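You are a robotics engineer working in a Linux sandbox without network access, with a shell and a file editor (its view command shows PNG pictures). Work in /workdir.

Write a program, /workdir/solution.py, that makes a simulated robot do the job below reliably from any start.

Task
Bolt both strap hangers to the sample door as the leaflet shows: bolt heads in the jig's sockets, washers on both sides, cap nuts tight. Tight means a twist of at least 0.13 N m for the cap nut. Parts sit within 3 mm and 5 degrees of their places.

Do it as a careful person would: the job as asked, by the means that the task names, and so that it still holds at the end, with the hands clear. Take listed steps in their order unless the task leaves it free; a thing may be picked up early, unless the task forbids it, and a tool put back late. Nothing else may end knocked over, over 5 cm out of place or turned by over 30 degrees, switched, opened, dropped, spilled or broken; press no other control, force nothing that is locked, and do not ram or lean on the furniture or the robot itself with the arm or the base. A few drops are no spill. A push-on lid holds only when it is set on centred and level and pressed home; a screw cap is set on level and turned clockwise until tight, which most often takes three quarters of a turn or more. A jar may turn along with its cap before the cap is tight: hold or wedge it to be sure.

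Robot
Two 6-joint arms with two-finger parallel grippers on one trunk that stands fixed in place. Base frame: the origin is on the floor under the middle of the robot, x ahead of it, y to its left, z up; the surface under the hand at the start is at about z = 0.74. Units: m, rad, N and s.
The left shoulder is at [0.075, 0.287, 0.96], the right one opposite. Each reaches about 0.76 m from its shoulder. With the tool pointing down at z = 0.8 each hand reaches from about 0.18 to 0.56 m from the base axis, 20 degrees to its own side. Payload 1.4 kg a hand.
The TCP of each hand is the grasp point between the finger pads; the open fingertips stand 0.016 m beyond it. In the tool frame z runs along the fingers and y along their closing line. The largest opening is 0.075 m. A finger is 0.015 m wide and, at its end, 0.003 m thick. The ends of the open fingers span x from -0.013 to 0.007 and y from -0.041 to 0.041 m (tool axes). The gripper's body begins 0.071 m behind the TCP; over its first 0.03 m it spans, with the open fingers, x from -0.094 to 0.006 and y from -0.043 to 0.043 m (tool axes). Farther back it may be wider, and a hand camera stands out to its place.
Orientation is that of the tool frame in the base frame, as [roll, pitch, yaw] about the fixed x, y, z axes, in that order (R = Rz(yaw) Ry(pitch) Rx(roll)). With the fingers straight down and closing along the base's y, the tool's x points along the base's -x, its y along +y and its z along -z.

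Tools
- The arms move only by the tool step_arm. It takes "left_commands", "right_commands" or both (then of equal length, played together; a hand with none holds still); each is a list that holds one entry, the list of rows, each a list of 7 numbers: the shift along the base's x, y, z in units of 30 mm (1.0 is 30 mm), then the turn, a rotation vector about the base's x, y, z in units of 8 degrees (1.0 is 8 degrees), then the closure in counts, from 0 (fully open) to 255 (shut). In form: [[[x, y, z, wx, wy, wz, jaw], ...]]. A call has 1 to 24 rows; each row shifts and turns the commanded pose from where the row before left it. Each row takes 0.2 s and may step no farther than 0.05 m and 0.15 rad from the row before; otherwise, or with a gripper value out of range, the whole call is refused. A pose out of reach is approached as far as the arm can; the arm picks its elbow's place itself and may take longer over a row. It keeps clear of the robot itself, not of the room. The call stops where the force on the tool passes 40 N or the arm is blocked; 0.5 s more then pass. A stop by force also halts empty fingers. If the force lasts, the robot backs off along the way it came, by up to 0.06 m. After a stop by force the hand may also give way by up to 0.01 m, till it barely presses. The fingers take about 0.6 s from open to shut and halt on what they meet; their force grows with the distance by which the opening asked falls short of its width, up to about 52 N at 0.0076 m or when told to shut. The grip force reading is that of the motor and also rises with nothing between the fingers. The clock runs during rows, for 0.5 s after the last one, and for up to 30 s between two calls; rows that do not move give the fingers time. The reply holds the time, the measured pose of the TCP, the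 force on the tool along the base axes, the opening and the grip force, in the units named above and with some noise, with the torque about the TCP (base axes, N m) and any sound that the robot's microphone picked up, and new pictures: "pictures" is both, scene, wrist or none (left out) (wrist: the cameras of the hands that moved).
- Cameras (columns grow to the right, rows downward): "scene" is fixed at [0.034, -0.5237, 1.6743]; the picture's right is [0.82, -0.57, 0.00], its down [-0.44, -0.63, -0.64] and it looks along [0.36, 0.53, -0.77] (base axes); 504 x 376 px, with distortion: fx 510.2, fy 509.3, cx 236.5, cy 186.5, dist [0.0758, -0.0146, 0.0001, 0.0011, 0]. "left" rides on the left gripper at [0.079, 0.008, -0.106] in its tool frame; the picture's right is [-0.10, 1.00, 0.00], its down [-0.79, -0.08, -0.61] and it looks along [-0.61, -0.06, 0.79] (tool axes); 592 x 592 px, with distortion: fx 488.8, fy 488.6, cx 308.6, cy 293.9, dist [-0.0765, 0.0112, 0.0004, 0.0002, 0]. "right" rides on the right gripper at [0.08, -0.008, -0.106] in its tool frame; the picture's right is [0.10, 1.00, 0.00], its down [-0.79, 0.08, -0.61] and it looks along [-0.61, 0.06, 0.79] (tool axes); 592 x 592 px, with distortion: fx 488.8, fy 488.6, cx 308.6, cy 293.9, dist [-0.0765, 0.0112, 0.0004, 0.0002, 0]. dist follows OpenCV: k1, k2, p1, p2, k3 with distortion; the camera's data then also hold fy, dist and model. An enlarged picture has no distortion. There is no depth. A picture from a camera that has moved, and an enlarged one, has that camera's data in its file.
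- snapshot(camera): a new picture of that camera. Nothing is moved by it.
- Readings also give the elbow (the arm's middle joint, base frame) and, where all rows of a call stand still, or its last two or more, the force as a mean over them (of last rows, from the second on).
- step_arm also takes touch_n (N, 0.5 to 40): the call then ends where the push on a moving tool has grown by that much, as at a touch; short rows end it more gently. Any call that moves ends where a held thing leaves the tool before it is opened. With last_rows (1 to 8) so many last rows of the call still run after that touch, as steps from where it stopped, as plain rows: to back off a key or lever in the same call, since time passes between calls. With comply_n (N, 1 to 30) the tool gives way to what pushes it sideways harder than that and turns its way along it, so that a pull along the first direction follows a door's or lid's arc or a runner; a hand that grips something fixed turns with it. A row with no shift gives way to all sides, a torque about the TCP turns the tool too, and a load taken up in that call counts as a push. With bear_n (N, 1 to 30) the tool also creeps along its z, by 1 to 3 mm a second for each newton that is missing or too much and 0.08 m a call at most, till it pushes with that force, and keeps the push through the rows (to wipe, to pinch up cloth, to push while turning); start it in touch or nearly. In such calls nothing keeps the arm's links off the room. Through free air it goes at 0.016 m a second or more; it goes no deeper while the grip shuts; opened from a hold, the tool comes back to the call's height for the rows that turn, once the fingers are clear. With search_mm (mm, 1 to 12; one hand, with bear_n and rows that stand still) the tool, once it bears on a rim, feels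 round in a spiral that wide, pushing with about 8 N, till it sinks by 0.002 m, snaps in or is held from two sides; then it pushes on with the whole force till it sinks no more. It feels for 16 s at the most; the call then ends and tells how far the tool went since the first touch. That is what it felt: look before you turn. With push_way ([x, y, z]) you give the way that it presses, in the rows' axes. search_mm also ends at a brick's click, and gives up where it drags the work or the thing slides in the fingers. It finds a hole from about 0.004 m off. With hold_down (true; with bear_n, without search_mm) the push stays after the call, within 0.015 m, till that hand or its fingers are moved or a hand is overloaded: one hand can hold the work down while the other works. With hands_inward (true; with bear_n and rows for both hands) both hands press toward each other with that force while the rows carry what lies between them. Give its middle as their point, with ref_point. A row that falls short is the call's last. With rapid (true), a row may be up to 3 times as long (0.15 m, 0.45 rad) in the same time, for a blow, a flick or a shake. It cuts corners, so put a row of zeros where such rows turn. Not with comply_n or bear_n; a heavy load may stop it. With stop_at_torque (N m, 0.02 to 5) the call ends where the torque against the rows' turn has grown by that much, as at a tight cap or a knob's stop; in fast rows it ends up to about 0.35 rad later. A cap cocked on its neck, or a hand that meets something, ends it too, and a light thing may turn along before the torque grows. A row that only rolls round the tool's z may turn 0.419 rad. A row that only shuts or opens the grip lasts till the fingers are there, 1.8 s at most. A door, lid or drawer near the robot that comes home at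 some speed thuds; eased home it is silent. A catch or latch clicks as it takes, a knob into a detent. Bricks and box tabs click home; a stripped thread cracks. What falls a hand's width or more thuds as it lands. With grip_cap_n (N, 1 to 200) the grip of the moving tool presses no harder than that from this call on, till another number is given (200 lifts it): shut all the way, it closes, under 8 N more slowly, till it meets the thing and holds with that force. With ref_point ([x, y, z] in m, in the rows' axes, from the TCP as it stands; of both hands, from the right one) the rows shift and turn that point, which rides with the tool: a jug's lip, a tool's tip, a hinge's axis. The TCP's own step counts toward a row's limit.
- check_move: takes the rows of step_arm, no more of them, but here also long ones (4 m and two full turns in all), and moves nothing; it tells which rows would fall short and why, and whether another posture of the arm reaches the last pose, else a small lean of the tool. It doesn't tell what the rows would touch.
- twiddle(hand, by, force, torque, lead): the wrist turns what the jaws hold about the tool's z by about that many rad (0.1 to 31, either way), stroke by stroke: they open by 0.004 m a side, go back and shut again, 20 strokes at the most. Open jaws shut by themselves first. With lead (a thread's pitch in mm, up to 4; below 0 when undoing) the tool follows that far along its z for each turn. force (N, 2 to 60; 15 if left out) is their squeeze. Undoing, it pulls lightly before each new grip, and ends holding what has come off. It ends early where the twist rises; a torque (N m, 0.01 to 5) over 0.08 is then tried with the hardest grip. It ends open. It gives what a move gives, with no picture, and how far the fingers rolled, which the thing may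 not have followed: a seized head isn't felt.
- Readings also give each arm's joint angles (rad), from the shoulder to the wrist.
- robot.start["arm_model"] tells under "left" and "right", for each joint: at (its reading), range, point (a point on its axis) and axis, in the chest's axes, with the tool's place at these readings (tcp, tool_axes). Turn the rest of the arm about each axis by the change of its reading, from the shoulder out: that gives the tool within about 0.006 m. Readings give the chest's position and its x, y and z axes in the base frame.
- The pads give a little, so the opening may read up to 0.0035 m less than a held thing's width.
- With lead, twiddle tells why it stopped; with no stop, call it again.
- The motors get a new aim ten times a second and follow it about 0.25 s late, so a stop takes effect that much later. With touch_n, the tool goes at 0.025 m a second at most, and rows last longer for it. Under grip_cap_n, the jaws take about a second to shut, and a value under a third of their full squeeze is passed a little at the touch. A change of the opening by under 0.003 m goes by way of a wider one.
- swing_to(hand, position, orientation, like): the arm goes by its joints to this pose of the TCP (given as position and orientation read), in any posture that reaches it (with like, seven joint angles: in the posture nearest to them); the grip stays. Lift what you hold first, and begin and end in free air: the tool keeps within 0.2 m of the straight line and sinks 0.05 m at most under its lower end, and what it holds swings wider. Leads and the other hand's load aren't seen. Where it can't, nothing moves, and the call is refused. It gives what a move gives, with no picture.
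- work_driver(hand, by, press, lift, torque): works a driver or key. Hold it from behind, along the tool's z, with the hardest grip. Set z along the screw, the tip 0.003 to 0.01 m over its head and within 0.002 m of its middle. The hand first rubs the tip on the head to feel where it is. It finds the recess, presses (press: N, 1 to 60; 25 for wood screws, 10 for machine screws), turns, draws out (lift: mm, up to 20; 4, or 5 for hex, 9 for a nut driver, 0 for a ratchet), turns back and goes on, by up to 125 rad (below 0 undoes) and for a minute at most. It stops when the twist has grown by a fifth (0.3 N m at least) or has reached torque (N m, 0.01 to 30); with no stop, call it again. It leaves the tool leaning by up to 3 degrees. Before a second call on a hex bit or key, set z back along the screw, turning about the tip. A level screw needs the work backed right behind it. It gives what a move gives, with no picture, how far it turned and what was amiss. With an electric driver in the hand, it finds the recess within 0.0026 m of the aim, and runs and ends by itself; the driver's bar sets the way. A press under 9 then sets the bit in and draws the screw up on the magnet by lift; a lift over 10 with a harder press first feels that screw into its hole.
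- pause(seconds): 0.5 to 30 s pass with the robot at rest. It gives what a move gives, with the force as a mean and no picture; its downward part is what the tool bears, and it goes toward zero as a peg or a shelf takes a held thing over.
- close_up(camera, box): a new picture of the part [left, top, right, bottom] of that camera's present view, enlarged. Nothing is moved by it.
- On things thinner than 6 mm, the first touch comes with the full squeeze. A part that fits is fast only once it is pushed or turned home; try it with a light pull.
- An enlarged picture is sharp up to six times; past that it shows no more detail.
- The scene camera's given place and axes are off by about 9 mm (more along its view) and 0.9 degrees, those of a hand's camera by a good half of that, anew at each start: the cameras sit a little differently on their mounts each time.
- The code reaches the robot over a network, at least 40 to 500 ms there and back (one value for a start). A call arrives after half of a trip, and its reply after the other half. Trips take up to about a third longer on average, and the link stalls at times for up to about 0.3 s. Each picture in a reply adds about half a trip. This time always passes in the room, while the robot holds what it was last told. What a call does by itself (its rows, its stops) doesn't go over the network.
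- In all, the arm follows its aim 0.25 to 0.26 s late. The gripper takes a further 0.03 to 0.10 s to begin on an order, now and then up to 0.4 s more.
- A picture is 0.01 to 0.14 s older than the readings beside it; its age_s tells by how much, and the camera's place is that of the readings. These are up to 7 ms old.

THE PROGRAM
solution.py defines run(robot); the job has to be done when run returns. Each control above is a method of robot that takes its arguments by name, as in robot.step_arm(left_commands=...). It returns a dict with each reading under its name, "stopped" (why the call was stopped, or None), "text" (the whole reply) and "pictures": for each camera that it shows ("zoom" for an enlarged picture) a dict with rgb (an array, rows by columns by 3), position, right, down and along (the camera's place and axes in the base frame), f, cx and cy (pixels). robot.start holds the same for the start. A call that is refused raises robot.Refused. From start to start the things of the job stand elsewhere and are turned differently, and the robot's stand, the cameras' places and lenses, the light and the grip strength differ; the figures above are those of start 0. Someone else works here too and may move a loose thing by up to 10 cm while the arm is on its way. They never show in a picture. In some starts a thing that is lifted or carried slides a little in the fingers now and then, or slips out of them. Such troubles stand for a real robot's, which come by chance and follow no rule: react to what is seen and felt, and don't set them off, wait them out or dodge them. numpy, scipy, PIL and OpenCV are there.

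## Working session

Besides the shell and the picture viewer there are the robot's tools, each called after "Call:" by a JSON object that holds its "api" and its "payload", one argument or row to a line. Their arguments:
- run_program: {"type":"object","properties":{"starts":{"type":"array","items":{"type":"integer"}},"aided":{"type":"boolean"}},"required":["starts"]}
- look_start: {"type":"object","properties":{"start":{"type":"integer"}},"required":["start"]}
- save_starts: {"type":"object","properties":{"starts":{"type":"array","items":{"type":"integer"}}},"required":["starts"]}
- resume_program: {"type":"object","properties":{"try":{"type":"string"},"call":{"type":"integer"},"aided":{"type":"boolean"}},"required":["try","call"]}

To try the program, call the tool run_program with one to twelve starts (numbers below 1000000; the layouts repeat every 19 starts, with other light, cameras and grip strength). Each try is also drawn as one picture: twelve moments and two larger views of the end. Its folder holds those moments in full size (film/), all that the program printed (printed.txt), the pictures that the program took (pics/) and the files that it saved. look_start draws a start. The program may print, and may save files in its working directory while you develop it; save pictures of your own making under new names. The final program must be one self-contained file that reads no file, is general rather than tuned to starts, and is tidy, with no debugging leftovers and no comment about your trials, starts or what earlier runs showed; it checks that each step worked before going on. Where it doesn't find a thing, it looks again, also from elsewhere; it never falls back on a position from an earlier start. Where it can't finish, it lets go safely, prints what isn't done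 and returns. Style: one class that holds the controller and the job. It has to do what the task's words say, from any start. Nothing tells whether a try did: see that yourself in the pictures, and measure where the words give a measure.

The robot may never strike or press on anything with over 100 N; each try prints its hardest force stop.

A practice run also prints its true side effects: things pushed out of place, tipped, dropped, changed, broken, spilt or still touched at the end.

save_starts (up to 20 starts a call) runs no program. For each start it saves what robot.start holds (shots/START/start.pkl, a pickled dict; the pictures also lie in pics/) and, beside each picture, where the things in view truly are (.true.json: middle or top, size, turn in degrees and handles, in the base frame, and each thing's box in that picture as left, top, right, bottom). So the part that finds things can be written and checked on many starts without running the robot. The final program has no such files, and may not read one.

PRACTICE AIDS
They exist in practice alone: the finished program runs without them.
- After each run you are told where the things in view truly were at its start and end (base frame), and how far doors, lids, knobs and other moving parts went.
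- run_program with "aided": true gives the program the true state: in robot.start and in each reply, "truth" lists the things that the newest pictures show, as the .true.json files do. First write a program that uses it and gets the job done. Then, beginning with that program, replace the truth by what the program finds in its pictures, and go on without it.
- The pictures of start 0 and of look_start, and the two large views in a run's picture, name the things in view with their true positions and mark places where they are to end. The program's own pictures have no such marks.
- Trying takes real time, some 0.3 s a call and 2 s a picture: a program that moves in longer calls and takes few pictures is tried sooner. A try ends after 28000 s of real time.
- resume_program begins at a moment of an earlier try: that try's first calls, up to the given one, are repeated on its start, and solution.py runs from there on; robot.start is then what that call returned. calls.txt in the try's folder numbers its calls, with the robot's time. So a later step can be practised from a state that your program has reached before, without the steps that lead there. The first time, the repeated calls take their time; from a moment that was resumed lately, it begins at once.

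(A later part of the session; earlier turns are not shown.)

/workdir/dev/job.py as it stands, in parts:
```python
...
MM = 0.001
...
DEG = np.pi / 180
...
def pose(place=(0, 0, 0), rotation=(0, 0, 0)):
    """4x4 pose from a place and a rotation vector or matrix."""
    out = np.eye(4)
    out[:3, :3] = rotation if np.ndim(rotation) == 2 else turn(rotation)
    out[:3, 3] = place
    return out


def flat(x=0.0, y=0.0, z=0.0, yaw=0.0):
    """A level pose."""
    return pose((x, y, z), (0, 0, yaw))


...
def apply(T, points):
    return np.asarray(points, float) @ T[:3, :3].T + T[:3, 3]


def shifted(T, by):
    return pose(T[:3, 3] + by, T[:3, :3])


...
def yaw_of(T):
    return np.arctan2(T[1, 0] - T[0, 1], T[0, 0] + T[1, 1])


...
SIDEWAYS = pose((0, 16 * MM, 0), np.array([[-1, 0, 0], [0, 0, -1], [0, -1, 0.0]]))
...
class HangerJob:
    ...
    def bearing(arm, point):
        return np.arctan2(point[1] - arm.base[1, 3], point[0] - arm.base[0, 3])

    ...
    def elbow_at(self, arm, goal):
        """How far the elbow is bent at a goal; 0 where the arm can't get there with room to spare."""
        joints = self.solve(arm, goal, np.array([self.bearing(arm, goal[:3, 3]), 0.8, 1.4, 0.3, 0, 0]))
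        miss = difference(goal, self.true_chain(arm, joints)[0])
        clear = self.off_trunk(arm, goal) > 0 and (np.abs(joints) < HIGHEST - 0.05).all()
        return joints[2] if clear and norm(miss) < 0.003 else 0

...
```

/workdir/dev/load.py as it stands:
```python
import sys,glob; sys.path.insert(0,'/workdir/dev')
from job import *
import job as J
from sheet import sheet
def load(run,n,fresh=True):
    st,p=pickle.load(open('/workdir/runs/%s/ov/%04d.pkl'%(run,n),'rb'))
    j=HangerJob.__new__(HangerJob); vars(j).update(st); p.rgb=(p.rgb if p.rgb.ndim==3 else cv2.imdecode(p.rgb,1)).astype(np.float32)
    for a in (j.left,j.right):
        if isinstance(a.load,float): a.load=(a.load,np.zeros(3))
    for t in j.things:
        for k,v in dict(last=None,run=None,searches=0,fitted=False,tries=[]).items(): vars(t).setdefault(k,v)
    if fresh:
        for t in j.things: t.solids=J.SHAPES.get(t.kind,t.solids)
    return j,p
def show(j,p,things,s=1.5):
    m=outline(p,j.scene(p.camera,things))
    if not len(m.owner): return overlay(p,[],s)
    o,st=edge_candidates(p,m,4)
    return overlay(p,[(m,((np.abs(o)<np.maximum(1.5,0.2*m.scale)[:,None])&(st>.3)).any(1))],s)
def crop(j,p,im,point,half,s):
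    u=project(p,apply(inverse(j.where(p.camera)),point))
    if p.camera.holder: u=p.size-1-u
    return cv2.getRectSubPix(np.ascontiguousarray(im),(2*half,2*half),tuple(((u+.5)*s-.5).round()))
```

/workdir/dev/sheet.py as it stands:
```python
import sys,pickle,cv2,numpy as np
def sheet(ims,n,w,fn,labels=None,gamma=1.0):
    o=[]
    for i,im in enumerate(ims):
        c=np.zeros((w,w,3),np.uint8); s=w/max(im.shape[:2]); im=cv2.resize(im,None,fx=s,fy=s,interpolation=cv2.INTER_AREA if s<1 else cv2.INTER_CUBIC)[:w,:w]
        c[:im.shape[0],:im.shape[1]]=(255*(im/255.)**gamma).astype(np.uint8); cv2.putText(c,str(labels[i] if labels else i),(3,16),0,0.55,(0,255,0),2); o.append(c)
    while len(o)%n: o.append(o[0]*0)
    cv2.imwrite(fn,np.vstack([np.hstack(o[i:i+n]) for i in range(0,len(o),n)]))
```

```bash
cd /workdir && sed -n 120,232p src/c_control.py; cat src/dev.py
```

```text
        return (self.covariance.copy(), self.left.errors, self.right.errors,
                [(thing.pose, thing.holder) for thing in self.things])

    def restore(self, belief):
        self.covariance, self.left.errors, self.right.errors = belief[0].copy(), belief[1], belief[2]
        for thing, state in zip(self.things, belief[3]):
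            thing.pose, thing.holder = state

    def age(self, arm, steps):
        """Follows the joints' backlash through a motion, and forgets the errors that don't last."""
        for step in steps:
            arm.slack = np.clip(arm.slack - step, -BACKLASH, BACKLASH)
        travel = np.abs(steps).sum(0)
        kept = np.ones(len(ERROR_SPREADS))
        kept[PLAY] = np.exp(-(travel + 0.05 * travel.sum()) / (10 * MRAD))
        kept[DRIFT] = np.exp(-norm(travel) / 0.6)
        arm.errors = arm.errors * kept
        self.covariance[arm.slot] *= kept[:, None]
        self.covariance[:, arm.slot] *= kept
        self.covariance[arm.slot, arm.slot] += np.diag((1 - kept ** 2) * ERROR_SPREADS ** 2)

    # ------------------------------------------------------------ seeing

    def photograph(self, camera, point=None, width=None):
        """A picture, enlarged so that it shows that width around a point if one is given."""
        lens, zoom = camera.lens, 1
        if width:
            seen = apply(inverse(self.where(camera)), point)
            zoom = min(6, lens.size.min() * seen[2] / (width * lens.focal[0]))
        if zoom > 1.2:
            half = lens.size / zoom / 2
            middle = np.clip(project(lens, seen), half, lens.size - half)
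            corners = [float(v) for v in np.r_[middle - half, middle + half]]
            data = self.robot.close_up(camera=camera.kind, box=corners)["pictures"]["zoom"]
        else:
            data = self.robot.snapshot(camera=camera.kind)["pictures"][camera.kind]
        picture = read_picture(data)
        picture.camera, arm = camera, camera.holder
        if arm:
            arm.joints = refined(arm.base, arm.joints, picture.read @ inverse(camera.mount), 0.15 * MRAD)
        return picture

    def scene(self, camera, group=()):
        """All known things as the camera has them, those of the group first."""
        view = inverse(self.where(camera))
        others = [t for t in self.things if t.solids and t.pose is not None and t not in group]
        return bodies(view, [(thing, self.where(thing)) for thing in [*group, *others]], len(group))

    def match(self, picture, group, slack=25, needed=0.4, fewest=8):
        """Corrects the estimate by a group's edges if the needed share shows; gives the surplus, or 0."""
        before, camera = self.belief(), picture.camera
        marks = outline(picture, self.scene(camera, group))
        group = [thing for index, thing in enumerate(group) if (marks.owner == index).sum() >= 8]
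        total = np.zeros(len(self.covariance))
        for reach in (0, 8, 4):
            marks = outline(picture, self.scene(camera, group))
            if len(marks.owner) < (fewest if reach else 8):
                surplus = 0.0
                break
            view, view_effect = self.locate(camera)
            effect = np.concatenate([twist_map(inverse(view)) @ (self.locate(t)[1] - view_effect) for t in group])
            gain = self.covariance @ effect.T
            covariance = effect @ gain
            blocks = {i: slice(6 * i, 6 * i + 6) for i in np.unique(marks.owner)}
            for index, block in blocks.items():
                covariance[block, block] += match_limits(picture, marks.points[marks.owner == index])
            if reach:
                edges, widths = edge_candidates(picture, marks, reach), np.geomspace(reach / 2, reach / 6, 6)
            else:
                block = blocks[np.bincount(marks.owner).argmax()]
                motion = rough_match(picture, marks, covariance[block, block], slack)
                offsets = (marks.across * (marks.motion @ motion)).sum(1)[:, None]
                edges, widths = (offsets, np.ones_like(offsets)), (100, 20, 5, 2)
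            pull, information, weights = fine_match(marks, *edges, covariance, effect @ total, widths)
            self.correct(gain @ pull - total)
            total, surplus = gain @ pull, (weights - needed).sum()
            picture.marks, picture.weights = marks, weights  # DEV
        if surplus <= 0:
            self.restore(before)
            return 0.0
        self.covariance -= gain @ np.linalg.solve(np.eye(len(pull)) + information @ covariance, information @ gain.T)
        self.covariance = (self.covariance + self.covariance.T) / 2
        return surplus

    def standing(self):
        return [thing for thing in self.things if thing.solids and thing.pose is not None and not thing.holder]

    def take_bearings(self, picture, without=()):
        """Matches the hand's own fingers and all that stands still."""
        if picture.camera.holder:
            self.match(picture, picture.camera.holder.fingers)
        self.match(picture, [thing for thing in self.standing() if thing not in without], slack=40, needed=0.3)

    def look(self, camera, *group, at=None, width=None):
        """Takes a picture and tells whether the group shows near where it should be."""
        picture = self.photograph(camera, at, width)
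        self.take_bearings(picture, group)
        return bool(group) and self.match(picture, group) > 0

    def best_guess(self, picture, group, guesses, slack, needed, fewest=8, least=0.0):
        """Keeps the best matching of several guesses at the group's poses, favouring the earlier ones."""
        before = best = self.belief()
        most = 0.0
        for guess in guesses:
            self.restore(before)
            guess()
            surplus = self.match(picture, group, slack, needed, fewest)
            if surplus > max(1.15 * most, least):
                best, most = self.belief(), surplus
        self.restore(best)
        return most

    def heights(self, points, without=None):
import os, pickle, time, traceback
cv2.setNumThreads(1)
np.set_printoptions(precision=2, suppress=True, linewidth=200)
try:
    import threadpoolctl; threadpoolctl.threadpool_limits(1)
except Exception:
    pass


def overlay(picture, drawn, s=1.5):
    im = cv2.resize((255 * (np.clip(picture.rgb, 0, 255) / 255) ** 0.65).astype(np.uint8)[:, :, ::-1], None, fx=s, fy=s, interpolation=cv2.INTER_CUBIC)
    for marks, weights in drawn:
        for p, w in zip(marks.pixels, weights):
            cv2.circle(im, tuple(np.round(((p + .5) * s - .5) * 16).astype(int).tolist()), 22, (0, 255, 0) if w > .5 else (0, 0, 255), -1, cv2.LINE_AA, 4)
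    return im if picture.camera.holder is None else im[::-1, ::-1]


class Dev(HangerJob):
    quiet = False

    def __init__(self, robot):
        self.calls, self.clock, self.moves, self.shown, self.truth = 0, 0.0, [], None, []
        os.makedirs('ov', exist_ok=True); self.usual = set()
        super().__init__(robot)
        for c in (self.left.camera, self.right.camera, self.overview): c.lens.rgb = None

    def note(self, *a):
        with open('log.txt', 'a') as f:
            print('%d %.0fs' % (self.calls, self.clock), *a, file=f)

    def __getstate__(self):
        return {k: v for k, v in vars(self).items() if k not in ('robot', 'moves', 'shown', 'reply', 'setbacks') and not callable(v)}

    def checkpoint(self, name):
        pickle.dump(self.__getstate__(), open('ck_%s.pkl' % name, 'wb')); self.note('CHECKPOINT', name)
        pickle.dump(self.moves, open('moves.pkl', 'wb'))

    def flush(self):
        if self.shown is not None:
            p = self.shown
            drawn = []
            sc = self.scene(p.camera, [t for t in self.things if t.solids and t.pose is not None and (t.holder is None or t.holder is p.camera.holder or t.kind not in ('finger',))])
            m = outline(p, sc)
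            if len(m.owner):
                o, st = edge_candidates(p, m, 4)
                drawn = [(m, ((np.abs(o) < np.maximum(1.5, 0.2 * m.scale)[:, None]) & (st > .3)).any(1))]
            cv2.imwrite('ov/%04d.jpg' % p.number, overlay(p, drawn))
            self.note('  pic', p.number, p.camera.kind, 'f%.0f' % p.focal[0], ' '.join(p.results))
            self.shown = None

    def photograph(self, camera, point=None, width=None):
        self.flush()
        p = super().photograph(camera, point, width)
        self.calls += 1
        p.number, p.results = self.calls, []
        rgb, p.rgb = p.rgb, cv2.imencode('.png', np.clip(p.rgb + .5, 0, 255).astype(np.uint8))[1]
        pickle.dump((self.__getstate__(), p), open('ov/%04d.pkl' % p.number, 'wb'))
        p.rgb = rgb
        self.shown = p
        return p

    def match(self, picture, group, *a, **k):
        before = inverse(self.where(picture.camera)) @ self.where(group[0]) if group else None
        picture.weights = np.zeros(1)
        share = super().match(picture, group, *a, **k)
        text = '%s:%.2f' % (group[0].kind if group else '-', picture.weights.mean())
        if len(group) == 1 and share:
            text += str(difference(inverse(self.where(picture.camera)) @ self.where(group[0]), before)[:3].round(4) / MM).replace(' ', ',').replace(',,', ',')
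        if not share:
            text += '(no)'
        picture.results.append(text)
        return share

    def play(self, arm, aims, openings=None, steps=None, **options):
        self.flush()
        before = arm.joints
        self.calls += (len(aims) + 23) // 24
        kind = traceback.extract_stack(limit=2)[0].name
        try:
            reply = super().play(arm, aims, openings, steps, **options)
        except RuntimeError:
            self.note('TEXT', kind, len(aims), (aims[-1] - arm.joints) / MRAD, self.reply['text'].replace('\n', ' | ')[:1500])
            raise
        self.clock = reply['clock']
        self.moves.append(dict(call=self.calls, arm=arm.name, kind=kind, before=before, aims=np.array(aims), after=arm.joints, load=arm.load,
                               path=np.array(self.last_path) if kind == 'follow' else None, turns=getattr(self, 'turns', None), gap=arm.gap,
                               force=reply[arm.name + '_wrist_force'], torque=reply[arm.name + '_torque'], grip=reply[arm.name + '_finger_force']))
        extra = [l for l in reply['text'].split('\n') if not l.startswith(('clock', 'left', 'right', 'chest')) and l not in self.usual]
        if self.calls < 5: self.usual.update(extra)
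        if kind == 'follow':
            self.note('  move', arm.name, len(aims), 'miss mrad', (arm.joints - self.last_path[-1]) / MRAD, 'mm', difference(chain(arm.base, arm.joints)[0], chain(arm.base, self.last_path[-1])[0])[:3] / MM, *extra)
        elif kind == 'pulse':
            self.note('  pulse', np.round(self.turns / MRAD, 1), '->', np.round((arm.joints - before) / MRAD, 1), *extra)
        else:
            self.note(' ', kind, np.round((arm.joints - before) / MRAD, 1), 'gap %.1f' % (arm.gap / MM), 'grip', reply[arm.name + '_finger_force'], *extra)
        return reply

    def swing(self, arm, goal):
        self.flush(); self.calls += 1
        r = super().swing(arm, goal)
        self.note('swing', arm.name, difference(chain(arm.base, arm.joints)[0], goal) / MM, r['stopped'])
        return r

    def pulse(self, arm, turns):
        self.turns = turns
        super().pulse(arm, turns)

    def trim(self, arm, on_tool, goal, tolerance, *a, **k):
        first = difference(goal, self.tool(arm) @ on_tool) / spread(1, 1, 1, 1)
        n = super().trim(arm, on_tool, goal, tolerance, *a, **k)
        self.note(' trim', n, np.round(first, 1), '->', np.round(difference(goal, self.tool(arm) @ on_tool) / spread(1, 1, 1, 1), 1))
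        return n

    def lower(self, arm, depth, *a, **k):
        z = self.tool(arm)[2, 3]
        super().lower(arm, depth, *a, **k)
        self.note(' lower %.1f got %.1f' % (depth / MM, (z - self.tool(arm)[2, 3]) / MM))

    def lift(self, arm, part, *a, **k):
        super().lift(arm, part, *a, **k)
        self.note(' in hand', part.pose[:3, 3] / MM, 'tilt %.1f' % (tilt_of(self.where(part)) / DEG), 'tip', apply(inverse(part.pose), FINGERTIP) / MM)

    def assign(self, kind, place):
        step = next(i for i, (k, ps) in enumerate(STEPS) if any(p is place for p in ps))
        if step and place is STEPS[step][1][0]: self.checkpoint('step%d' % (step - 1))
        return super().assign(kind, place)

    def seek(self, thing, *a, **k):
        super().seek(thing, *a, **k)
        self.note('FOUND', thing.kind, thing.pose[:3, 3] / MM, 'tilt %.0f' % (tilt_of(thing.pose) / DEG))

    def report(self):
        for t in [self.jig, self.board, self.door, *self.hangers]:
            self.note(t.kind, None if t.pose is None else (self.where(t)[:3, 3] / MM, round(yaw_of(self.where(t)) / DEG, 1)))
        for arm in (self.left, self.right):
            self.note(arm.name, 'offset', arm.errors[OFFSET] / MRAD, 'sag', arm.errors[SAG] / MRAD, 'base', arm.errors[BASE] / MM, 'mount', difference(arm.camera.pose, arm.camera.mount) / MM)


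def run(robot):
    start = int(os.getcwd().rstrip('/').split('start')[-1].split('_')[0])
    job = Dev(robot)
    t0 = time.time()
    space = dict(globals())
    exec(open('/workdir/src/scenario.py').read(), space)
    try:
        space['scenario'](job, start)
    except Exception:
        job.note('FAILED', traceback.format_exc()); print(traceback.format_exc()[-100:])
    job.flush(); job.report(); job.checkpoint('end')
    print('calls', job.calls, 'clock', job.clock, 'real %.0f' % (time.time() - t0), 'cpu %.0f' % time.process_time())
```

```bash
cd /workdir && for s in 79 81; do echo == $s; grep -n "FETCH\|SETBACK\|LAID\|PICK.*hanger" runs/023_start$s/printed.txt runs/023_start$s/log* 2>/dev/null | head -20; done; ls runs/023_start79 | head; grep -h "FETCH" runs/02[0-3]_start*/log.txt 2>/dev/null | head -60
```

```text
== 79
runs/023_start79/log.txt:465:332 489s FETCH [677.18 348.54 761.93] 7 10 -5.0 1.7131428444959016
runs/023_start79/log.txt:488:353 531s LAID [ 1.93 -0.93  0.03  0.02  0.06  4.74]
runs/023_start79/log.txt:489:353 531s PICK left hanger [517.23 305.31 762.  ] 71 15
runs/023_start79/log.txt:526:381 584s PICK right hanger [281.62  -5.49 762.  ] 54 39
runs/023_start79/log.txt:585:423 642s FETCH [761.78 358.45 761.79] 7 10 -5.0 1.1450471232733637
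runs/023_start79/log.txt:595:432 662s SETBACK a hanger is not where it was
runs/023_start79/log.txt:604:439 676s FETCH [755.5  305.85 769.33] -11 5 -5.0 1.1499662451422659
runs/023_start79/log.txt:627:461 720s LAID [ 1.16 -3.38 -0.49 -0.09 -0.31  5.08]
runs/023_start79/log.txt:628:461 720s PICK left hanger [507.67 309.15 761.99] 59 33
== 81
runs/023_start81/log.txt:427:299 465s FETCH [702.36 352.61 761.93] -2 10 -5.0 1.564189654571207
runs/023_start81/log.txt:450:320 509s LAID [ 2.47 -5.5   0.05  0.07  0.05  4.95]
runs/023_start81/log.txt:451:320 509s PICK left hanger [511.4  305.01 762.  ] 62 15
runs/023_start81/log.txt:484:344 557s PICK right hanger [283.09  -1.3  762.  ] 57 39
runs/023_start81/log.txt:556:396 633s FETCH [786.74 349.39 761.83] -2 9 -5.0 0.8973730052236338
runs/023_start81/log.txt:580:419 682s LAID [26.68 48.13  0.08  0.09  0.04  2.3 ]
runs/023_start81/log.txt:581:419 682s PICK left hanger [536.21 358.17 761.99] 61 33
calls.txt
ck_end.pkl
ck_step0.pkl
ck_step1.pkl
ck_step2.pkl
ck_step3.pkl
ck_step4.pkl
film
film.png
log.txt
279 503s FETCH [667.08 344.03 761.92] -1 10 -5.0 1.710193811812928
368 685s FETCH [751.45 342.69 761.94] -1 9 -5.0 1.145237067281172
312 533s FETCH [700.69 349.21 761.96] 15 15 -5.0 1.6673056727751685
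404 721s FETCH [783.07 370.48 761.85] 14 14 -5.0 1.0603414918925191
299 488s FETCH [674.9  337.42 761.92] 2 9 -5.0 1.7334046184363396
386 651s FETCH [759.9  340.45 761.84] 2 8 -5.0 1.1764903813288636
312 455s FETCH [704.03 331.63 761.94] 1 8 -5.0 1.5146154934236902
394 600s FETCH [788.97 332.29 761.86] 0 7 -5.0 0.8016128194286848
312 439s FETCH [672.35 351.41 761.96] -4 10 -5.0 1.6710264002978479
401 591s FETCH [757.56 345.85 761.91] -4 9 -5.0 1.0932746639637858
313 451s FETCH [679.7  350.34 761.94] 7 10 -5.0 1.7163524734192641
421 638s FETCH [764.25 360.02 761.83] 7 10 -5.0 1.148452790248904
385 571s FETCH [703.29 345.08 761.82] 12 12 -5.0 1.6035601820525567
471 721s FETCH [786.45 363.19 761.89] 12 12 -5.0 0.9487717129029493
298 413s FETCH [700.98 351.06 761.97] -2 10 -5.0 1.5654392973206244
391 562s FETCH [785.54 347.9  761.81] -2 9 -5.0 0.8948869882304137
306 459s FETCH [694.87 365.31 761.94] -17 8 -5.0 1.4833121127398687
404 620s FETCH [776.52 340.8  761.9 ] -17 8 -5.0 0.8437580567410162
341 470s FETCH [748.7  344.99 761.86] 23 23 -5.0 1.387007203960947
421 610s FETCH [827.49 378.06 761.83] 23 23 6.0 0.6603431304604088
336 603s FETCH [702.23 361.24 761.93] -10 11 -5.0 1.4763343613936264
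425 792s FETCH [786.17 345.74 761.87] -10 8 -1.0 0.8131564108071802
318 521s FETCH [742.34 350.46 761.9 ] 22 22 -5.0 1.4732873446291501
415 700s FETCH [820.85 382.98 761.82] 22 22 3.0 0.8350842260400156
311 482s FETCH [701.42 343.93 761.95] 13 13 -5.0 1.6384788392408638
405 643s FETCH [784.6  362.99 761.77] 13 13 -5.0 1.001524092009011
301 542s FETCH [669.38 342.9  761.94] -1 10 -5.0 1.707696865108267
397 753s FETCH [754.16 340.82 761.84] -1 8 -5.0 1.1358249927626018
325 460s FETCH [696.77 350.55 761.95] 15 15 -5.0 1.6633253908505674
417 608s FETCH [778.87 372.15 761.89] 14 14 -5.0 1.0591140237007188
292 449s FETCH [675.95 339.8  761.91] 2 9 -5.0 1.7315188771259444
382 599s FETCH [760.96 343.57 761.91] 2 9 -5.0 1.1759886703844282
333 569s FETCH [706.6  335.22 761.93] 1 8 -5.0 1.5088021161320047
414 732s FETCH [791.61 336.37 761.87] 1 8 -1.0 0.8421132183764095
320 479s FETCH [670.14 352.38 761.99] -4 10 -5.0 1.679686211540372
409 638s FETCH [755.32 346.7  761.91] -4 9 -5.0 1.1080427746087136
289 590s FETCH [713.21 366.62 761.95] 3 11 -5.0 1.4660555929875605
381 794s FETCH [797.46 370.53 761.89] 3 10 3.0 0.8023993235602935
332 489s FETCH [677.18 348.54 761.93] 7 10 -5.0 1.7131428444959016
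423 642s FETCH [761.78 358.45 761.79] 7 10 -5.0 1.1450471232733637
439 676s FETCH [755.5  305.85 769.33] -11 5 -5.0 1.1499662451422659
319 533s FETCH [700.89 340.23 761.93] 12 12 -5.0 1.6026916630972352
409 699s FETCH [784.25 356.73 761.76] 11 11 -5.0 0.9519550241923453
299 465s FETCH [702.36 352.61 761.93] -2 10 -5.0 1.564189654571207
396 633s FETCH [786.74 349.39 761.83] -2 9 -5.0 0.8973730052236338
283 422s FETCH [705.08 379.63 761.95] 1 12 -5.0 1.4788496233307333
369 565s FETCH [790.48 381.41 761.88] 1 11 3.0 0.8028557817284966
```

```bash
cd /workdir && cat src/scenario.py; grep -n "DRAG_TO\|SIDEWAYS\|FINGERTIP\b" src/a_geo.py src/b_model.py; grep -n -i "hanger" src/b_model.py | head -20; grep -n "def share_to_show" -A6 src/*.py
```

```text
def scenario(job, start):
    if start < 1000:
        return job.work()
    # practice of the recovery: the hand opens on the way
    job.survey(); job.flush(); job.report()
    rng = np.random.default_rng(start)
    todo = {}
    carry = job.carry
    def dropping(arm, T, *a, **k):
        how = todo.pop(arm.held.kind, None)
        if how:
            here, goal = job.tool(arm), T @ inverse(arm.held.pose)
            if how == 'mid':
                mid = advanced(here, difference(goal, here) * rng.uniform(.35, .8)); mid[2, 3] = TRAVEL_Z - .04 * (arm.held.kind == 'nut')
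                job.travel(arm, mid @ pose(rotation=(0, rng.uniform(-.5, .5), 0)))
            elif how == 'lift':
                job.move(arm, shifted(here, np.r_[rng.uniform(-4, 10), rng.uniform(-6, 6), 0] * MM) @ pose(rotation=(0, rng.uniform(-.3, .3), 0)))
            elif how == 'edge':
                at = apply(job.jig.pose, np.array([-145 - (rng.uniform(-4, 1) if start % 2 else rng.uniform(3, 8)), rng.uniform(-60, 60), 17]) * MM)
                job.travel(arm, shifted(goal, at - T[:3, 3]))
            elif how == 'side':
                at = apply(job.jig.pose, np.array([-215, rng.uniform(-50, -10), 28]) * MM)
                job.travel(arm, grip_pose(at, job.bearing(arm, at) - arm.side * 1.4, -40 * DEG))
            job.note('DROP', arm.held.kind, how, job.where(arm.held)[:3, 3] / MM)
            job.set_jaws(arm, .05)
            arm.held.pose, arm.held.holder = job.where(arm.held), None
            arm.held = None
            raise RuntimeError('dropped for practice')
        return carry(arm, T, *a, **k)
    job.carry = dropping
    for kind, step in (('bolt', 0), ('washer', 1), ('nut', 5)):
        todo[kind] = {'bolt': 'lift', 'washer': 'edge' if start % 4 else 'mid', 'nut': ('side', 'mid', 'lift')[start % 3]}[kind]
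        if kind == 'washer':
            for t in job.things:
                if t.kind == 'bolt' and t.place is None: t.place = flat(9, 9)
        arm, part = job.assign(kind, STEPS[step][1][start % 4])
        try:
            if kind == 'nut':
                def fit_nut(arm, nut):
                    job.take(arm, nut, job.seat(nut))
                    job.carry(arm, job.seat(nut, BOLT_TIP + .025, job.facing(arm, job.seat(nut))))
                    job.lay_down(arm); job.in_place = lambda p: True
                job.fit_nut = fit_nut
            job.persist(arm, part)
            job.note('DONE', kind)
        except (LookupError, RuntimeError) as e:
            job.note('GAVE UP', e); print('gave up', e)
            job.empty_hands()
            if kind == 'bolt': return
            if part.pose is None: job.assume(part, job.seat(part), spread(1, 1, 1, 1))
src/b_model.py:116:FINGERTIP = np.array([7, 0, 16]) * MM
src/b_model.py:120:SIDEWAYS = pose((0, 16 * MM, 0), np.array([[-1, 0, 0], [0, 0, -1], [0, -1, 0.0]]))
src/b_model.py:225:    return pose(corner - rotation @ FINGERTIP, rotation)
src/b_model.py:237:DRAG_TO = flat(0.54, 0.35, 0, 70 * DEG)
39:    "hanger": [box((-50, 126), (-16.1, 16.1), (0, 4.35), STRAP,
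47:FACE_HEIGHTS = {"jig": 12, "board": 20, "door": 27.5, "hanger": 22, "bolt": 4, "washer": 2, "nut": 10}
51:LOADS = {"door": (5.5, np.array([0, 0, 18]) * MM), "hanger": (5.2, np.array([82, 0, -7]) * MM)}
55:# A hanger stands level on its wheel, or tips over onto its end.
78:         "hanger": [(ON_WHEEL, NEAR_TURNS), (ON_END, NEAR_TURNS)],
88:    """Things at poses as a camera has them, the first ones outlined, and the hangers' shadows."""
99:               for thing, T in placed if thing.kind == "hanger"])
235:LARGE_LAY_BYS = {"door": flat(-0.10, 0.29), "hanger": flat(-0.273, -0.065, 0, 55 * DEG) @ ON_WHEEL}
236:# Where the left hand drags a far hanger, so that it can be gripped from above.
245:GRIP_WIDTHS = {"bolt": 8.9 * MM, "washer": 24.9 * MM, "nut": 17.5 * MM, "door": 12.2 * MM, "hanger": 32.2 * MM}
247:               "door": (0, 0, 42), "hanger": (61, 0, -3.5)}
261:         ("hanger", [flat(0, y * MM, DOOR_TOP) for y in (-100, 100)]),
src/b_model.py:70:def share_to_show(part, T):
src/b_model.py-71-    """How much of a small part's outline has to show for a find; its shadow is allowed for where it lies askew."""
src/b_model.py-72-    return 0.7 if is_askew(part, T) else 0.5
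src/b_model.py-73-
src/b_model.py-74-
src/b_model.py-75-# The ways in which things rest, each with the turns, in degrees, at which it is searched for.
src/b_model.py-76-NEAR_TURNS, SIXTH_TURN, FULL_TURN = range(-48, 49, 4), range(0, 60, 15), range(0, 360, 15)
```

```bash
cd /workdir && sed -n 1,140p src/b_model.py
```

```text
# ---------------------------------------------------------------- the things, in millimetres

BLACK, BRASS, GREY = (26, 24, 26), (135, 98, 20), (112, 112, 116)
WOOD, DARK_WOOD, BENCH = (180, 146, 105), (58, 47, 42), (135, 115, 90)
GRIPPER, SHADE, STRAP = (45, 40, 36), (28, 26, 24), (48, 47, 50)
TABLE_Z = 0.74
SOCKETS = [(30, -100), (-30, -100), (30, 100), (-30, 100)]
COLUMNS = (72, 24, -24, -72)
PEGS = [(x, y) for x in (25, -30) for y in COLUMNS]
ON_BOARD = ([("bolt", (85, y, 8)) for y in COLUMNS] + [("washer", (x, y, 21)) for x, y in PEGS]
            + [("nut", (-85, y, 12)) for y in COLUMNS])
HANDLE_POSTS = [(-68, 0), (68, 0)]
AXLE = (110.3, 0)
DOME = [(8.1, 12.3)] + [(8.1 * np.cos(a), 12.6 + 7.7 * np.sin(a)) for a in np.arange(0, 90, 16) * DEG]

SHAPES = {
    "table": [box((-2000, 2000), (-2000, 2000), (-50, 0), BENCH, outlined=False)],
    "jig": [box((-144.8, 134.8), (-134.8, 134.8), (0, 10.9), GREY),
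            box((-134.9, -115.3), (-119.9, 119.9), (12, 16), WOOD),
            *[box((92.5, 127.9), (y - 17.8, y + 17.8), (12, 22), WOOD) for y in (-100, 100)],
            *[lathe([(12.4, 12), (12.4, 22.9)], BRASS, at=at,
                    holes=[hexagon([(15.1, 21.85), (17.2, 22.9)], at=at),
                           hexagon([(15.1, 17.9), (15.1, 21.85)], at=at)]) for at in SOCKETS]],
    "board": [box((-110, 110), (-95, 95), (0, 12), WOOD,
                  holes=[lathe([(9, 8), (9, 12)], at=(85, y)) for y in COLUMNS]),
              *[lathe([(13.5, 12), (8, 21)], SHADE, at=at, sides=12, outlined=False) for at in PEGS],
              *[lathe([(3.5, 21), (3.5, 24)], WOOD, at=at, sides=12, outlined=False) for at in PEGS]],
    "bolt": [hexagon([(14.3, 0.9), (14.3, 4.9)], BLACK, faces=[(7.14, 0), (7.14, 5.8)]),
             lathe([(4.62, 5.8), (4.45, 42.5), (2.45, 43.55), (0.3, 44)], BLACK)],
    **{name: [lathe([(12.44, 0), (12.44, 2.5)], colour, holes=[lathe([(5.26, 0), (5.26, 2.5)])])]
       for name, colour in (("washer", BLACK), ("washer on a strap", STRAP))},
    "nut": [hexagon([(17.47, 0.95), (17.47, 11.2)], BLACK, faces=[(8.7, 0), (8.7, 12.3)]),
            lathe(DOME, BLACK, sides=20)],
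    "door": [box((-100, 100), (-130, 130), (0, 27.5), DARK_WOOD,
                 holes=[box((-50, 50), (-70, 70), (17.5, 27.5)),
                        *[lathe([(5.66, 0), (5.66, 27.5)], at=(x + 45, y)) for x, y in SOCKETS]]),
             box((-79.5, 79.5), (-6.1, 6.1), (47.8, 59.5), (40, 40, 40)),
             *[lathe([(5.8, 27.5), (5.8, 47.8)], BLACK, at=at) for at in HANDLE_POSTS]],
    "hanger": [box((-50, 126), (-16.1, 16.1), (0, 4.35), STRAP,
                   holes=[lathe([(5.55, 0), (5.55, 4.35)], at=(x, 0)) for x in (-30, 30)]),
               lathe([(27.9, -22), (27.9, -18.5)], BLACK, at=AXLE, sides=40),
               lathe([(21, -18.5), (21, -8.5)], BLACK, at=AXLE, outlined=False),
               lathe([(27.9, -8.5), (27.9, -5.5)], STRAP, at=AXLE, sides=40),
               hexagon([(13.4, 4.35), (13.4, 10.6)], STRAP, at=AXLE)],
    "shadow": [box((-50, 126), (-17, 17), (0, 0.1), SHADE, outlined=False)],
}
FACE_HEIGHTS = {"jig": 12, "board": 20, "door": 27.5, "hanger": 22, "bolt": 4, "washer": 2, "nut": 10}
# The heights of the faces on which something may come to lie.
SHELVES = {"table": (0,), "jig": (12,), "board": (12, 21), "door": (17.5, 27.5)}
# The heavy things' weights and centres.
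LOADS = {"door": (5.5, np.array([0, 0, 18]) * MM), "hanger": (5.2, np.array([82, 0, -7]) * MM)}
SMALL_PARTS, SIX_SIDED = ("bolt", "washer", "nut"), ("bolt", "nut")
CENTRES = {"bolt": 18 * MM, "washer": 1.25 * MM, "nut": 9.5 * MM}
NO_LOAD = (0.0, np.zeros(3))
# A hanger stands level on its wheel, or tips over onto its end.
ON_WHEEL = flat(z=22 * MM)
ON_END = pose((-50 * MM, 0, 0), (0, -9.4 * DEG, 0)) @ flat(50 * MM)


def tipped(kind, degrees):
    """A small part tipped over so far, resting with its centre above the origin."""
    T = pose(rotation=(0, degrees * DEG, 0)) @ flat(z=-CENTRES[kind], yaw=30 * DEG)
    return raised(T, -lowest(SHAPES[kind], T))


def is_askew(thing, T):
    return thing.kind in SMALL_PARTS and tilt_of(T) > 12 * DEG


def share_to_show(part, T):
    """How much of a small part's outline has to show for a find; its shadow is allowed for where it lies askew."""
    return 0.7 if is_askew(part, T) else 0.5


# The ways in which things rest, each with the turns, in degrees, at which it is searched for.
NEAR_TURNS, SIXTH_TURN, FULL_TURN = range(-48, 49, 4), range(0, 60, 15), range(0, 360, 15)
RESTS = {**{kind: [(flat(), NEAR_TURNS)] for kind in ("jig", "board", "door")},
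         "hanger": [(ON_WHEEL, NEAR_TURNS), (ON_END, NEAR_TURNS)],
         "washer": [(flat(), [0])],
         "bolt": [(flat(), SIXTH_TURN), (tipped("bolt", 94), FULL_TURN)],
         "nut": [(flat(), SIXTH_TURN), (tipped("nut", 90), FULL_TURN)]}
# A small part may also lean on something.
TILTS = {"bolt": (18, 55, 68, 81, 105, 116, 130), "washer": (18, 36, 54), "nut": (25, 60, 120)}
LEANS = {kind: [(tipped(kind, degrees), FULL_TURN) for degrees in tilts] for kind, tilts in TILTS.items()}


def bodies(view, placed, outlined=0):
    """Things at poses as a camera has them, the first ones outlined, and the hangers' shadows."""
    def body(solids, T, kind, outlined=False, shady=False):
        return Record(solids=solids, pose=view @ T, up=T[2, :3], kind=kind, outlined=outlined, shady=shady)

    def shape(thing, T):
        on_strap = thing.kind == "washer" and not thing.holder and T[2, 3] > TABLE_Z + DOOR_TOP
        return SHAPES["washer on a strap"] if on_strap else thing.solids

    return ([body(shape(thing, T), T, thing.kind, index < outlined, is_askew(thing, T))
             for index, (thing, T) in enumerate(placed)]
            + [body(SHAPES["shadow"], flat(*T[:2, 3], TABLE_Z, yaw_of(T)), "shadow")
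               for thing, T in placed if thing.kind == "hanger"])


# ---------------------------------------------------------------- the arms

def finger(side):
    """A finger in the tool's frame with its pad at y = 0, from (z, farthest x, thickness) cuts."""
    cuts = [(16, -5.5, 2.7), (-12, -26.4, 7.7), (-35, -48, 21), (-58, -94, 32)]
    return [solid([(x, y, z) for z, far, thick in pair for x in (7, far) for y in (0, side * thick)],
                  GRIPPER, outlined=pair[0] == cuts[0]) for pair in zip(cuts, cuts[1:])]


HAND = [box((-94, 9), (-70, 70), (-100, -60), GRIPPER, outlined=False),
        box((-90, -10), (-36, 36), (-200, -100), GRIPPER, outlined=False)]
CAMERA_HOUSING = box((9, 105), (-32, 32), (-135, -92))
WIDE_OPEN = 75 * MM
# The corner of the pads that is lowest when the hand leans out.
FINGERTIP = np.array([7, 0, 16]) * MM
# The units of a row of step_arm, and the grain to which the robot rounds a row.
ROW_UNITS, ROW_GRAIN = np.repeat([30 * MM, 8 * DEG], 3), np.repeat([0.1 * MM, 0.01 * DEG], 3)
# The tool with its fingertips at the origin, pointing along -y and closing along z.
SIDEWAYS = pose((0, 16 * MM, 0), np.array([[-1, 0, 0], [0, 0, -1], [0, -1, 0.0]]))
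TOOL_DOWN = np.diag([-1.0, 1.0, -1.0])

AXES = np.eye(3)[[2, 1, 1, 1, 0, 2]]
LINKS = np.array([(20, 0, 0), (0, 0, 264), (-60, 0, 245), (0, 0, 74), (0, 0, 0), (44, 0, 166.3)]) * MM
LINK_WEIGHTS = np.array([0, 13.7, 9.8, 4.4, 3.4, 6.4])
LINK_CENTRES = np.array([(0, 0, 0), (0, 0, 130), (-50, 0, 120), (0, 0, 60), (0, 0, 10), (10, 0, 70)]) * MM
LOWEST = np.array([-2.4, -1.45, 0.40, -1.50, -1.50, -2.02])
HIGHEST = np.array([2.4, 2.0, 2.95, 1.50, 1.50, 2.02])
STIFFNESS = np.array([80.0, 80.0, 80.0, 10.0, 10.0, 10.0])

# How far a joint's aim has to lead it before it moves: alone, and for each N m that it carries.
LEAD = np.array([8.5, 6.2, 7.2, 10, 11.5, 11.5]) * MRAD
LEAD_PER_LOAD = np.array([0, 1.8, 1.55, 12, 12, 12]) * MRAD
DROOP_PER_LOAD = np.array([0, 0.3, 0.7, 1, 3, 3]) * MRAD
# A pulse of one row moves a joint by PULSE_GAIN times what it has beyond its lead and PULSE_START.
PULSE_START = np.array([7, 14, 8, 3.5, 6, 4]) * MRAD
PULSE_GAIN = np.array([0.44, 0.7, 0.75, 0.5, 0.42, 0.4])
PULSE_SCATTER = np.array([1.5, 2.2, 3.5, 1.0, 0.8, 1.0]) * MRAD
BACKLASH = np.array([2.3, 0, 0, 0, 1.1, 1.0]) * MRAD
```

```bash
cd /workdir && ls -t tmp/*.py dev/*.py | head -20; f=$(ls -t tmp/*.py | head -3); for x in $f; do echo "== $x"; cat $x | head -60; done
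```

```text
tmp/mc2.py
tmp/mc.py
tmp/r.py
dev/job.py
tmp/e3.py
tmp/t7.py
tmp/t6.py
tmp/t5.py
tmp/e2.py
tmp/lint.py
tmp/e1.py
tmp/e6.py
tmp/e5.py
tmp/t4.py
tmp/e4.py
tmp/t2.py
dev/load.py
tmp/t3.py
tmp/sc_mock.py
tmp/t1.py
== tmp/mc2.py
import sys,re; sys.path.insert(0,'dev')
from load import *
j,p=load('023_start72',int(sorted(glob.glob('runs/023_start72/ov/*.pkl'))[100][-8:-4]))
near=[];doors=[]
for f in glob.glob('runs/02[03]_start*/log.txt'):
    t=open(f).read(); m=re.findall(r'FETCH \[([^]]*)\] (-?\d+)',t)
    if m: near.append(flat(*np.array(m[0][0].split(),float)*MM,(int(m[0][1])+90)*DEG))
    m=re.findall(r'PICK left door \[([^]]*)\] (-?\d+)',t)
    if m: doors.append(flat(*np.array(m[0][0].split(),float)*MM,int(m[0][1])*DEG))
h=j.hangers[0]; j.door.place=STEPS[2][1][0]
laid=raised(DRAG_TO,.762)@flat(yaw=-4*DEG)@flat(-.05,.005)
log=[]
def pick(arm,part,T):
    lean=j.lean_between(arm,part,T); log.append(arm.name[0]+('' if j.elbow_for(arm,part,part.pose,lean) else '!')); arm.held=part
def lay_down(arm): arm.held.pose=j.lay_by(arm.held); arm.held=None
class Ok(Exception): pass
def park(a): raise Ok
j.pick,j.lay_down,j.note,j.park=pick,lay_down,lambda *a:None,park
rng=np.random.default_rng(int(sys.argv[1]))
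for name,part,bases,arm,place in [('near',h,near,j.right,0),('laidR',h,[laid],j.right,0),('laidL',h,[laid],j.left,1),('layby',h,[j.lay_by(h)],j.right,0),('door',j.door,doors,j.left,None)][int(sys.argv[1])::2]:
    if place is not None: h.place=STEPS[3][1][place]
    C=Counter(); bad=[]
    for k in range(150):
        a=rng.uniform(0,6.283); d=rng.uniform(.03,.1); c=.044*(part is h)
        T=part.pose=shifted(bases[k%len(bases)]@flat(c,yaw=rng.uniform(-20,20)*DEG)@flat(-c),(d*np.cos(a),d*np.sin(a),0)); part.holder=None
        log.clear()
        try:
            if part is h and min(j.lean_for(hand,h,h.pose) for hand in (j.left,j.right))>37*DEG:
                try: j.fetch(h)
                except Ok: log.append('F'); h.pose=laid
            j.take(arm,part,j.seat(part,BOLT_TIP)); C[''.join(log)]+=1
        except (LookupError,RuntimeError) as e:
            C[''.join(log)+' '+str(e)]+=1; bad.append((*np.round(apply(T,(c,0,0))[:2]/MM).astype(int).tolist(),round(yaw_of(T)/DEG)))
    print(name,dict(C)); print('   ',sorted(bad))
== tmp/mc.py
import sys,re; sys.path.insert(0,'dev')
from load import *
j,p=load('023_start72',int(sorted(glob.glob('runs/023_start72/ov/*.pkl'))[100][-8:-4]))
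arm=j.left
far=[]
for f in glob.glob('runs/02[03]_start*/log.txt'):
    m=re.findall(r'FETCH \[([^]]*)\] (-?\d+)',open(f).read())
    if len(m)>1: far.append((np.array(m[1][0].split(),float)*MM,(int(m[1][1])+90)*DEG))
print(len(far))
rng=np.random.default_rng(0); R=[]
def pinch(at, back=0.0): return at @ flat(y=back) @ pose(rotation=(20 * DEG, 0, 0)) @ SIDEWAYS
for k in range(500):
    o,yaw=far[k%len(far)]; a=rng.uniform(0,6.283); d=rng.uniform(.03,.1)
    at=shifted(flat(*o,yaw)@flat(.044,yaw=rng.uniform(-20,20)*DEG)@flat(-.044),(d*np.cos(a),d*np.sin(a),0))
    outward, across = j.bearing(arm, apply(at,(.061,0,0))), yaw_of(at) - np.pi / 2
    heading = across + np.clip(np.clip(across, outward, outward + 20 * DEG) - across, -25 * DEG, 25 * DEG)
    e1=j.elbow_at(arm,pinch(flat(*apply(at,(.05,.006,.0022)),heading+np.pi/2)))
    w=apply(at,(.1103,0,-.007)); out=j.bearing(arm,w); h=out+12*DEG
    e2=[j.elbow_at(arm,pinch(flat(*(w-(0.028-ov)*np.array([np.cos(h),np.sin(h),0])),h+np.pi/2))) for ov in (.005,.008)]
    e3=max(j.elbow_at(arm,pinch(flat(*apply(at,(x,.010,.0022)),out+8*DEG+np.pi/2))) for x in (.035,.065))
    R.append((e1>0,e1>0 or e2[0]>0,e1>0 or e2[1]>0,e1>0 or e3>0))
print(1-np.mean(R,0))
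for pitch in (10,15,20,25):
  for off in (0,6,12,18):
    r=max(r for r in np.arange(.74,.79,.001) if j.elbow_at(arm,flat(.06+r,.3,.757,off*DEG+np.pi/2)@pose(rotation=(pitch*DEG,0,0))@SIDEWAYS))
    print(pitch,off,round(r,3),end=' | ')
  print()
== tmp/r.py
import sys; sys.path.insert(0,'dev')
from load import *
st=pickle.load(open('shots/0/start.pkl','rb'))
for j in st['arm_model']['left']['joints'] if 'joints' in st['arm_model']['left'] else [st['arm_model']['left']]: print(j)
```

```bash
cd /workdir && cat > tmp/mc3.py <<'E'
import sys,re; sys.path.insert(0,'dev')
from load import *
j,p=load('023_start72',int(sorted(glob.glob('runs/023_start72/ov/*.pkl'))[100][-8:-4]))
arm=j.left
far=[]
for f in glob.glob('runs/02[03]_start*/log.txt'):
    m=re.findall(r'FETCH \[([^]]*)\] (-?\d+)',open(f).read())
    if len(m)>1: far.append((np.array(m[1][0].split(),float)*MM,(int(m[1][1])+90)*DEG))
print(len(far), arm.base[:3,3])
rng=np.random.default_rng(0); R=[]
def pinch(at, back=0.0): return at @ flat(y=back) @ pose(rotation=(20 * DEG, 0, 0)) @ SIDEWAYS
def ok(at,x,edge,lim=25):
    p=apply(at,(x*MM,edge*MM,.0022))
    outward, across = j.bearing(arm, p), yaw_of(at) - np.pi / 2
    heading = across + np.clip(np.clip(across, outward, outward + 20 * DEG) - across, -lim * DEG, lim * DEG)
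    return j.elbow_at(arm,pinch(flat(*p,heading+np.pi/2)))>0
def row(at):
    a=ok(at,50,6); b=a or ok(at,50,11); c=a or ok(at,-40,6,45); c2=a or ok(at,0,6,45)
    w=apply(at,(.1103,0,-.007)); out=j.bearing(arm,w); h=out+12*DEG
    e=j.elbow_at(arm,pinch(flat(*(w-(0.028-.006)*np.array([np.cos(h),np.sin(h),0])),h+np.pi/2)))>0
    d=ok(at,-40,11,45)
    return (a,b,c2,c,b or d,b or d or e)
for k in range(500):
    o,yaw=far[k%len(far)]; a=rng.uniform(0,6.283); d=rng.uniform(.03,.1)
    at=shifted(flat(*o,yaw)@flat(.044,yaw=rng.uniform(-20,20)*DEG)@flat(-.044),(d*np.cos(a),d*np.sin(a),0))
    R.append(row(at))
print(1-np.mean(R,0))
E
python tmp/mc3.py; ls runs/024_start86; grep -i -n "hanger" runs/024_start86/*.txt | grep -v calls | head
```

```text
23 [0.06 0.3  0.96]
[0.29 0.25 0.23 0.2  0.17 0.13]
calls.txt
film
film.png
pics
printed.txt
solution.py
runs/024_start86/printed.txt:1:Setback: a hanger is not where it was.
runs/024_start86/printed.txt:2:Stopped: a hanger lies out of reach.
runs/024_start86/printed.txt:3:Not fitted: 1 x hanger, 4 x washer, 4 x nut.
```

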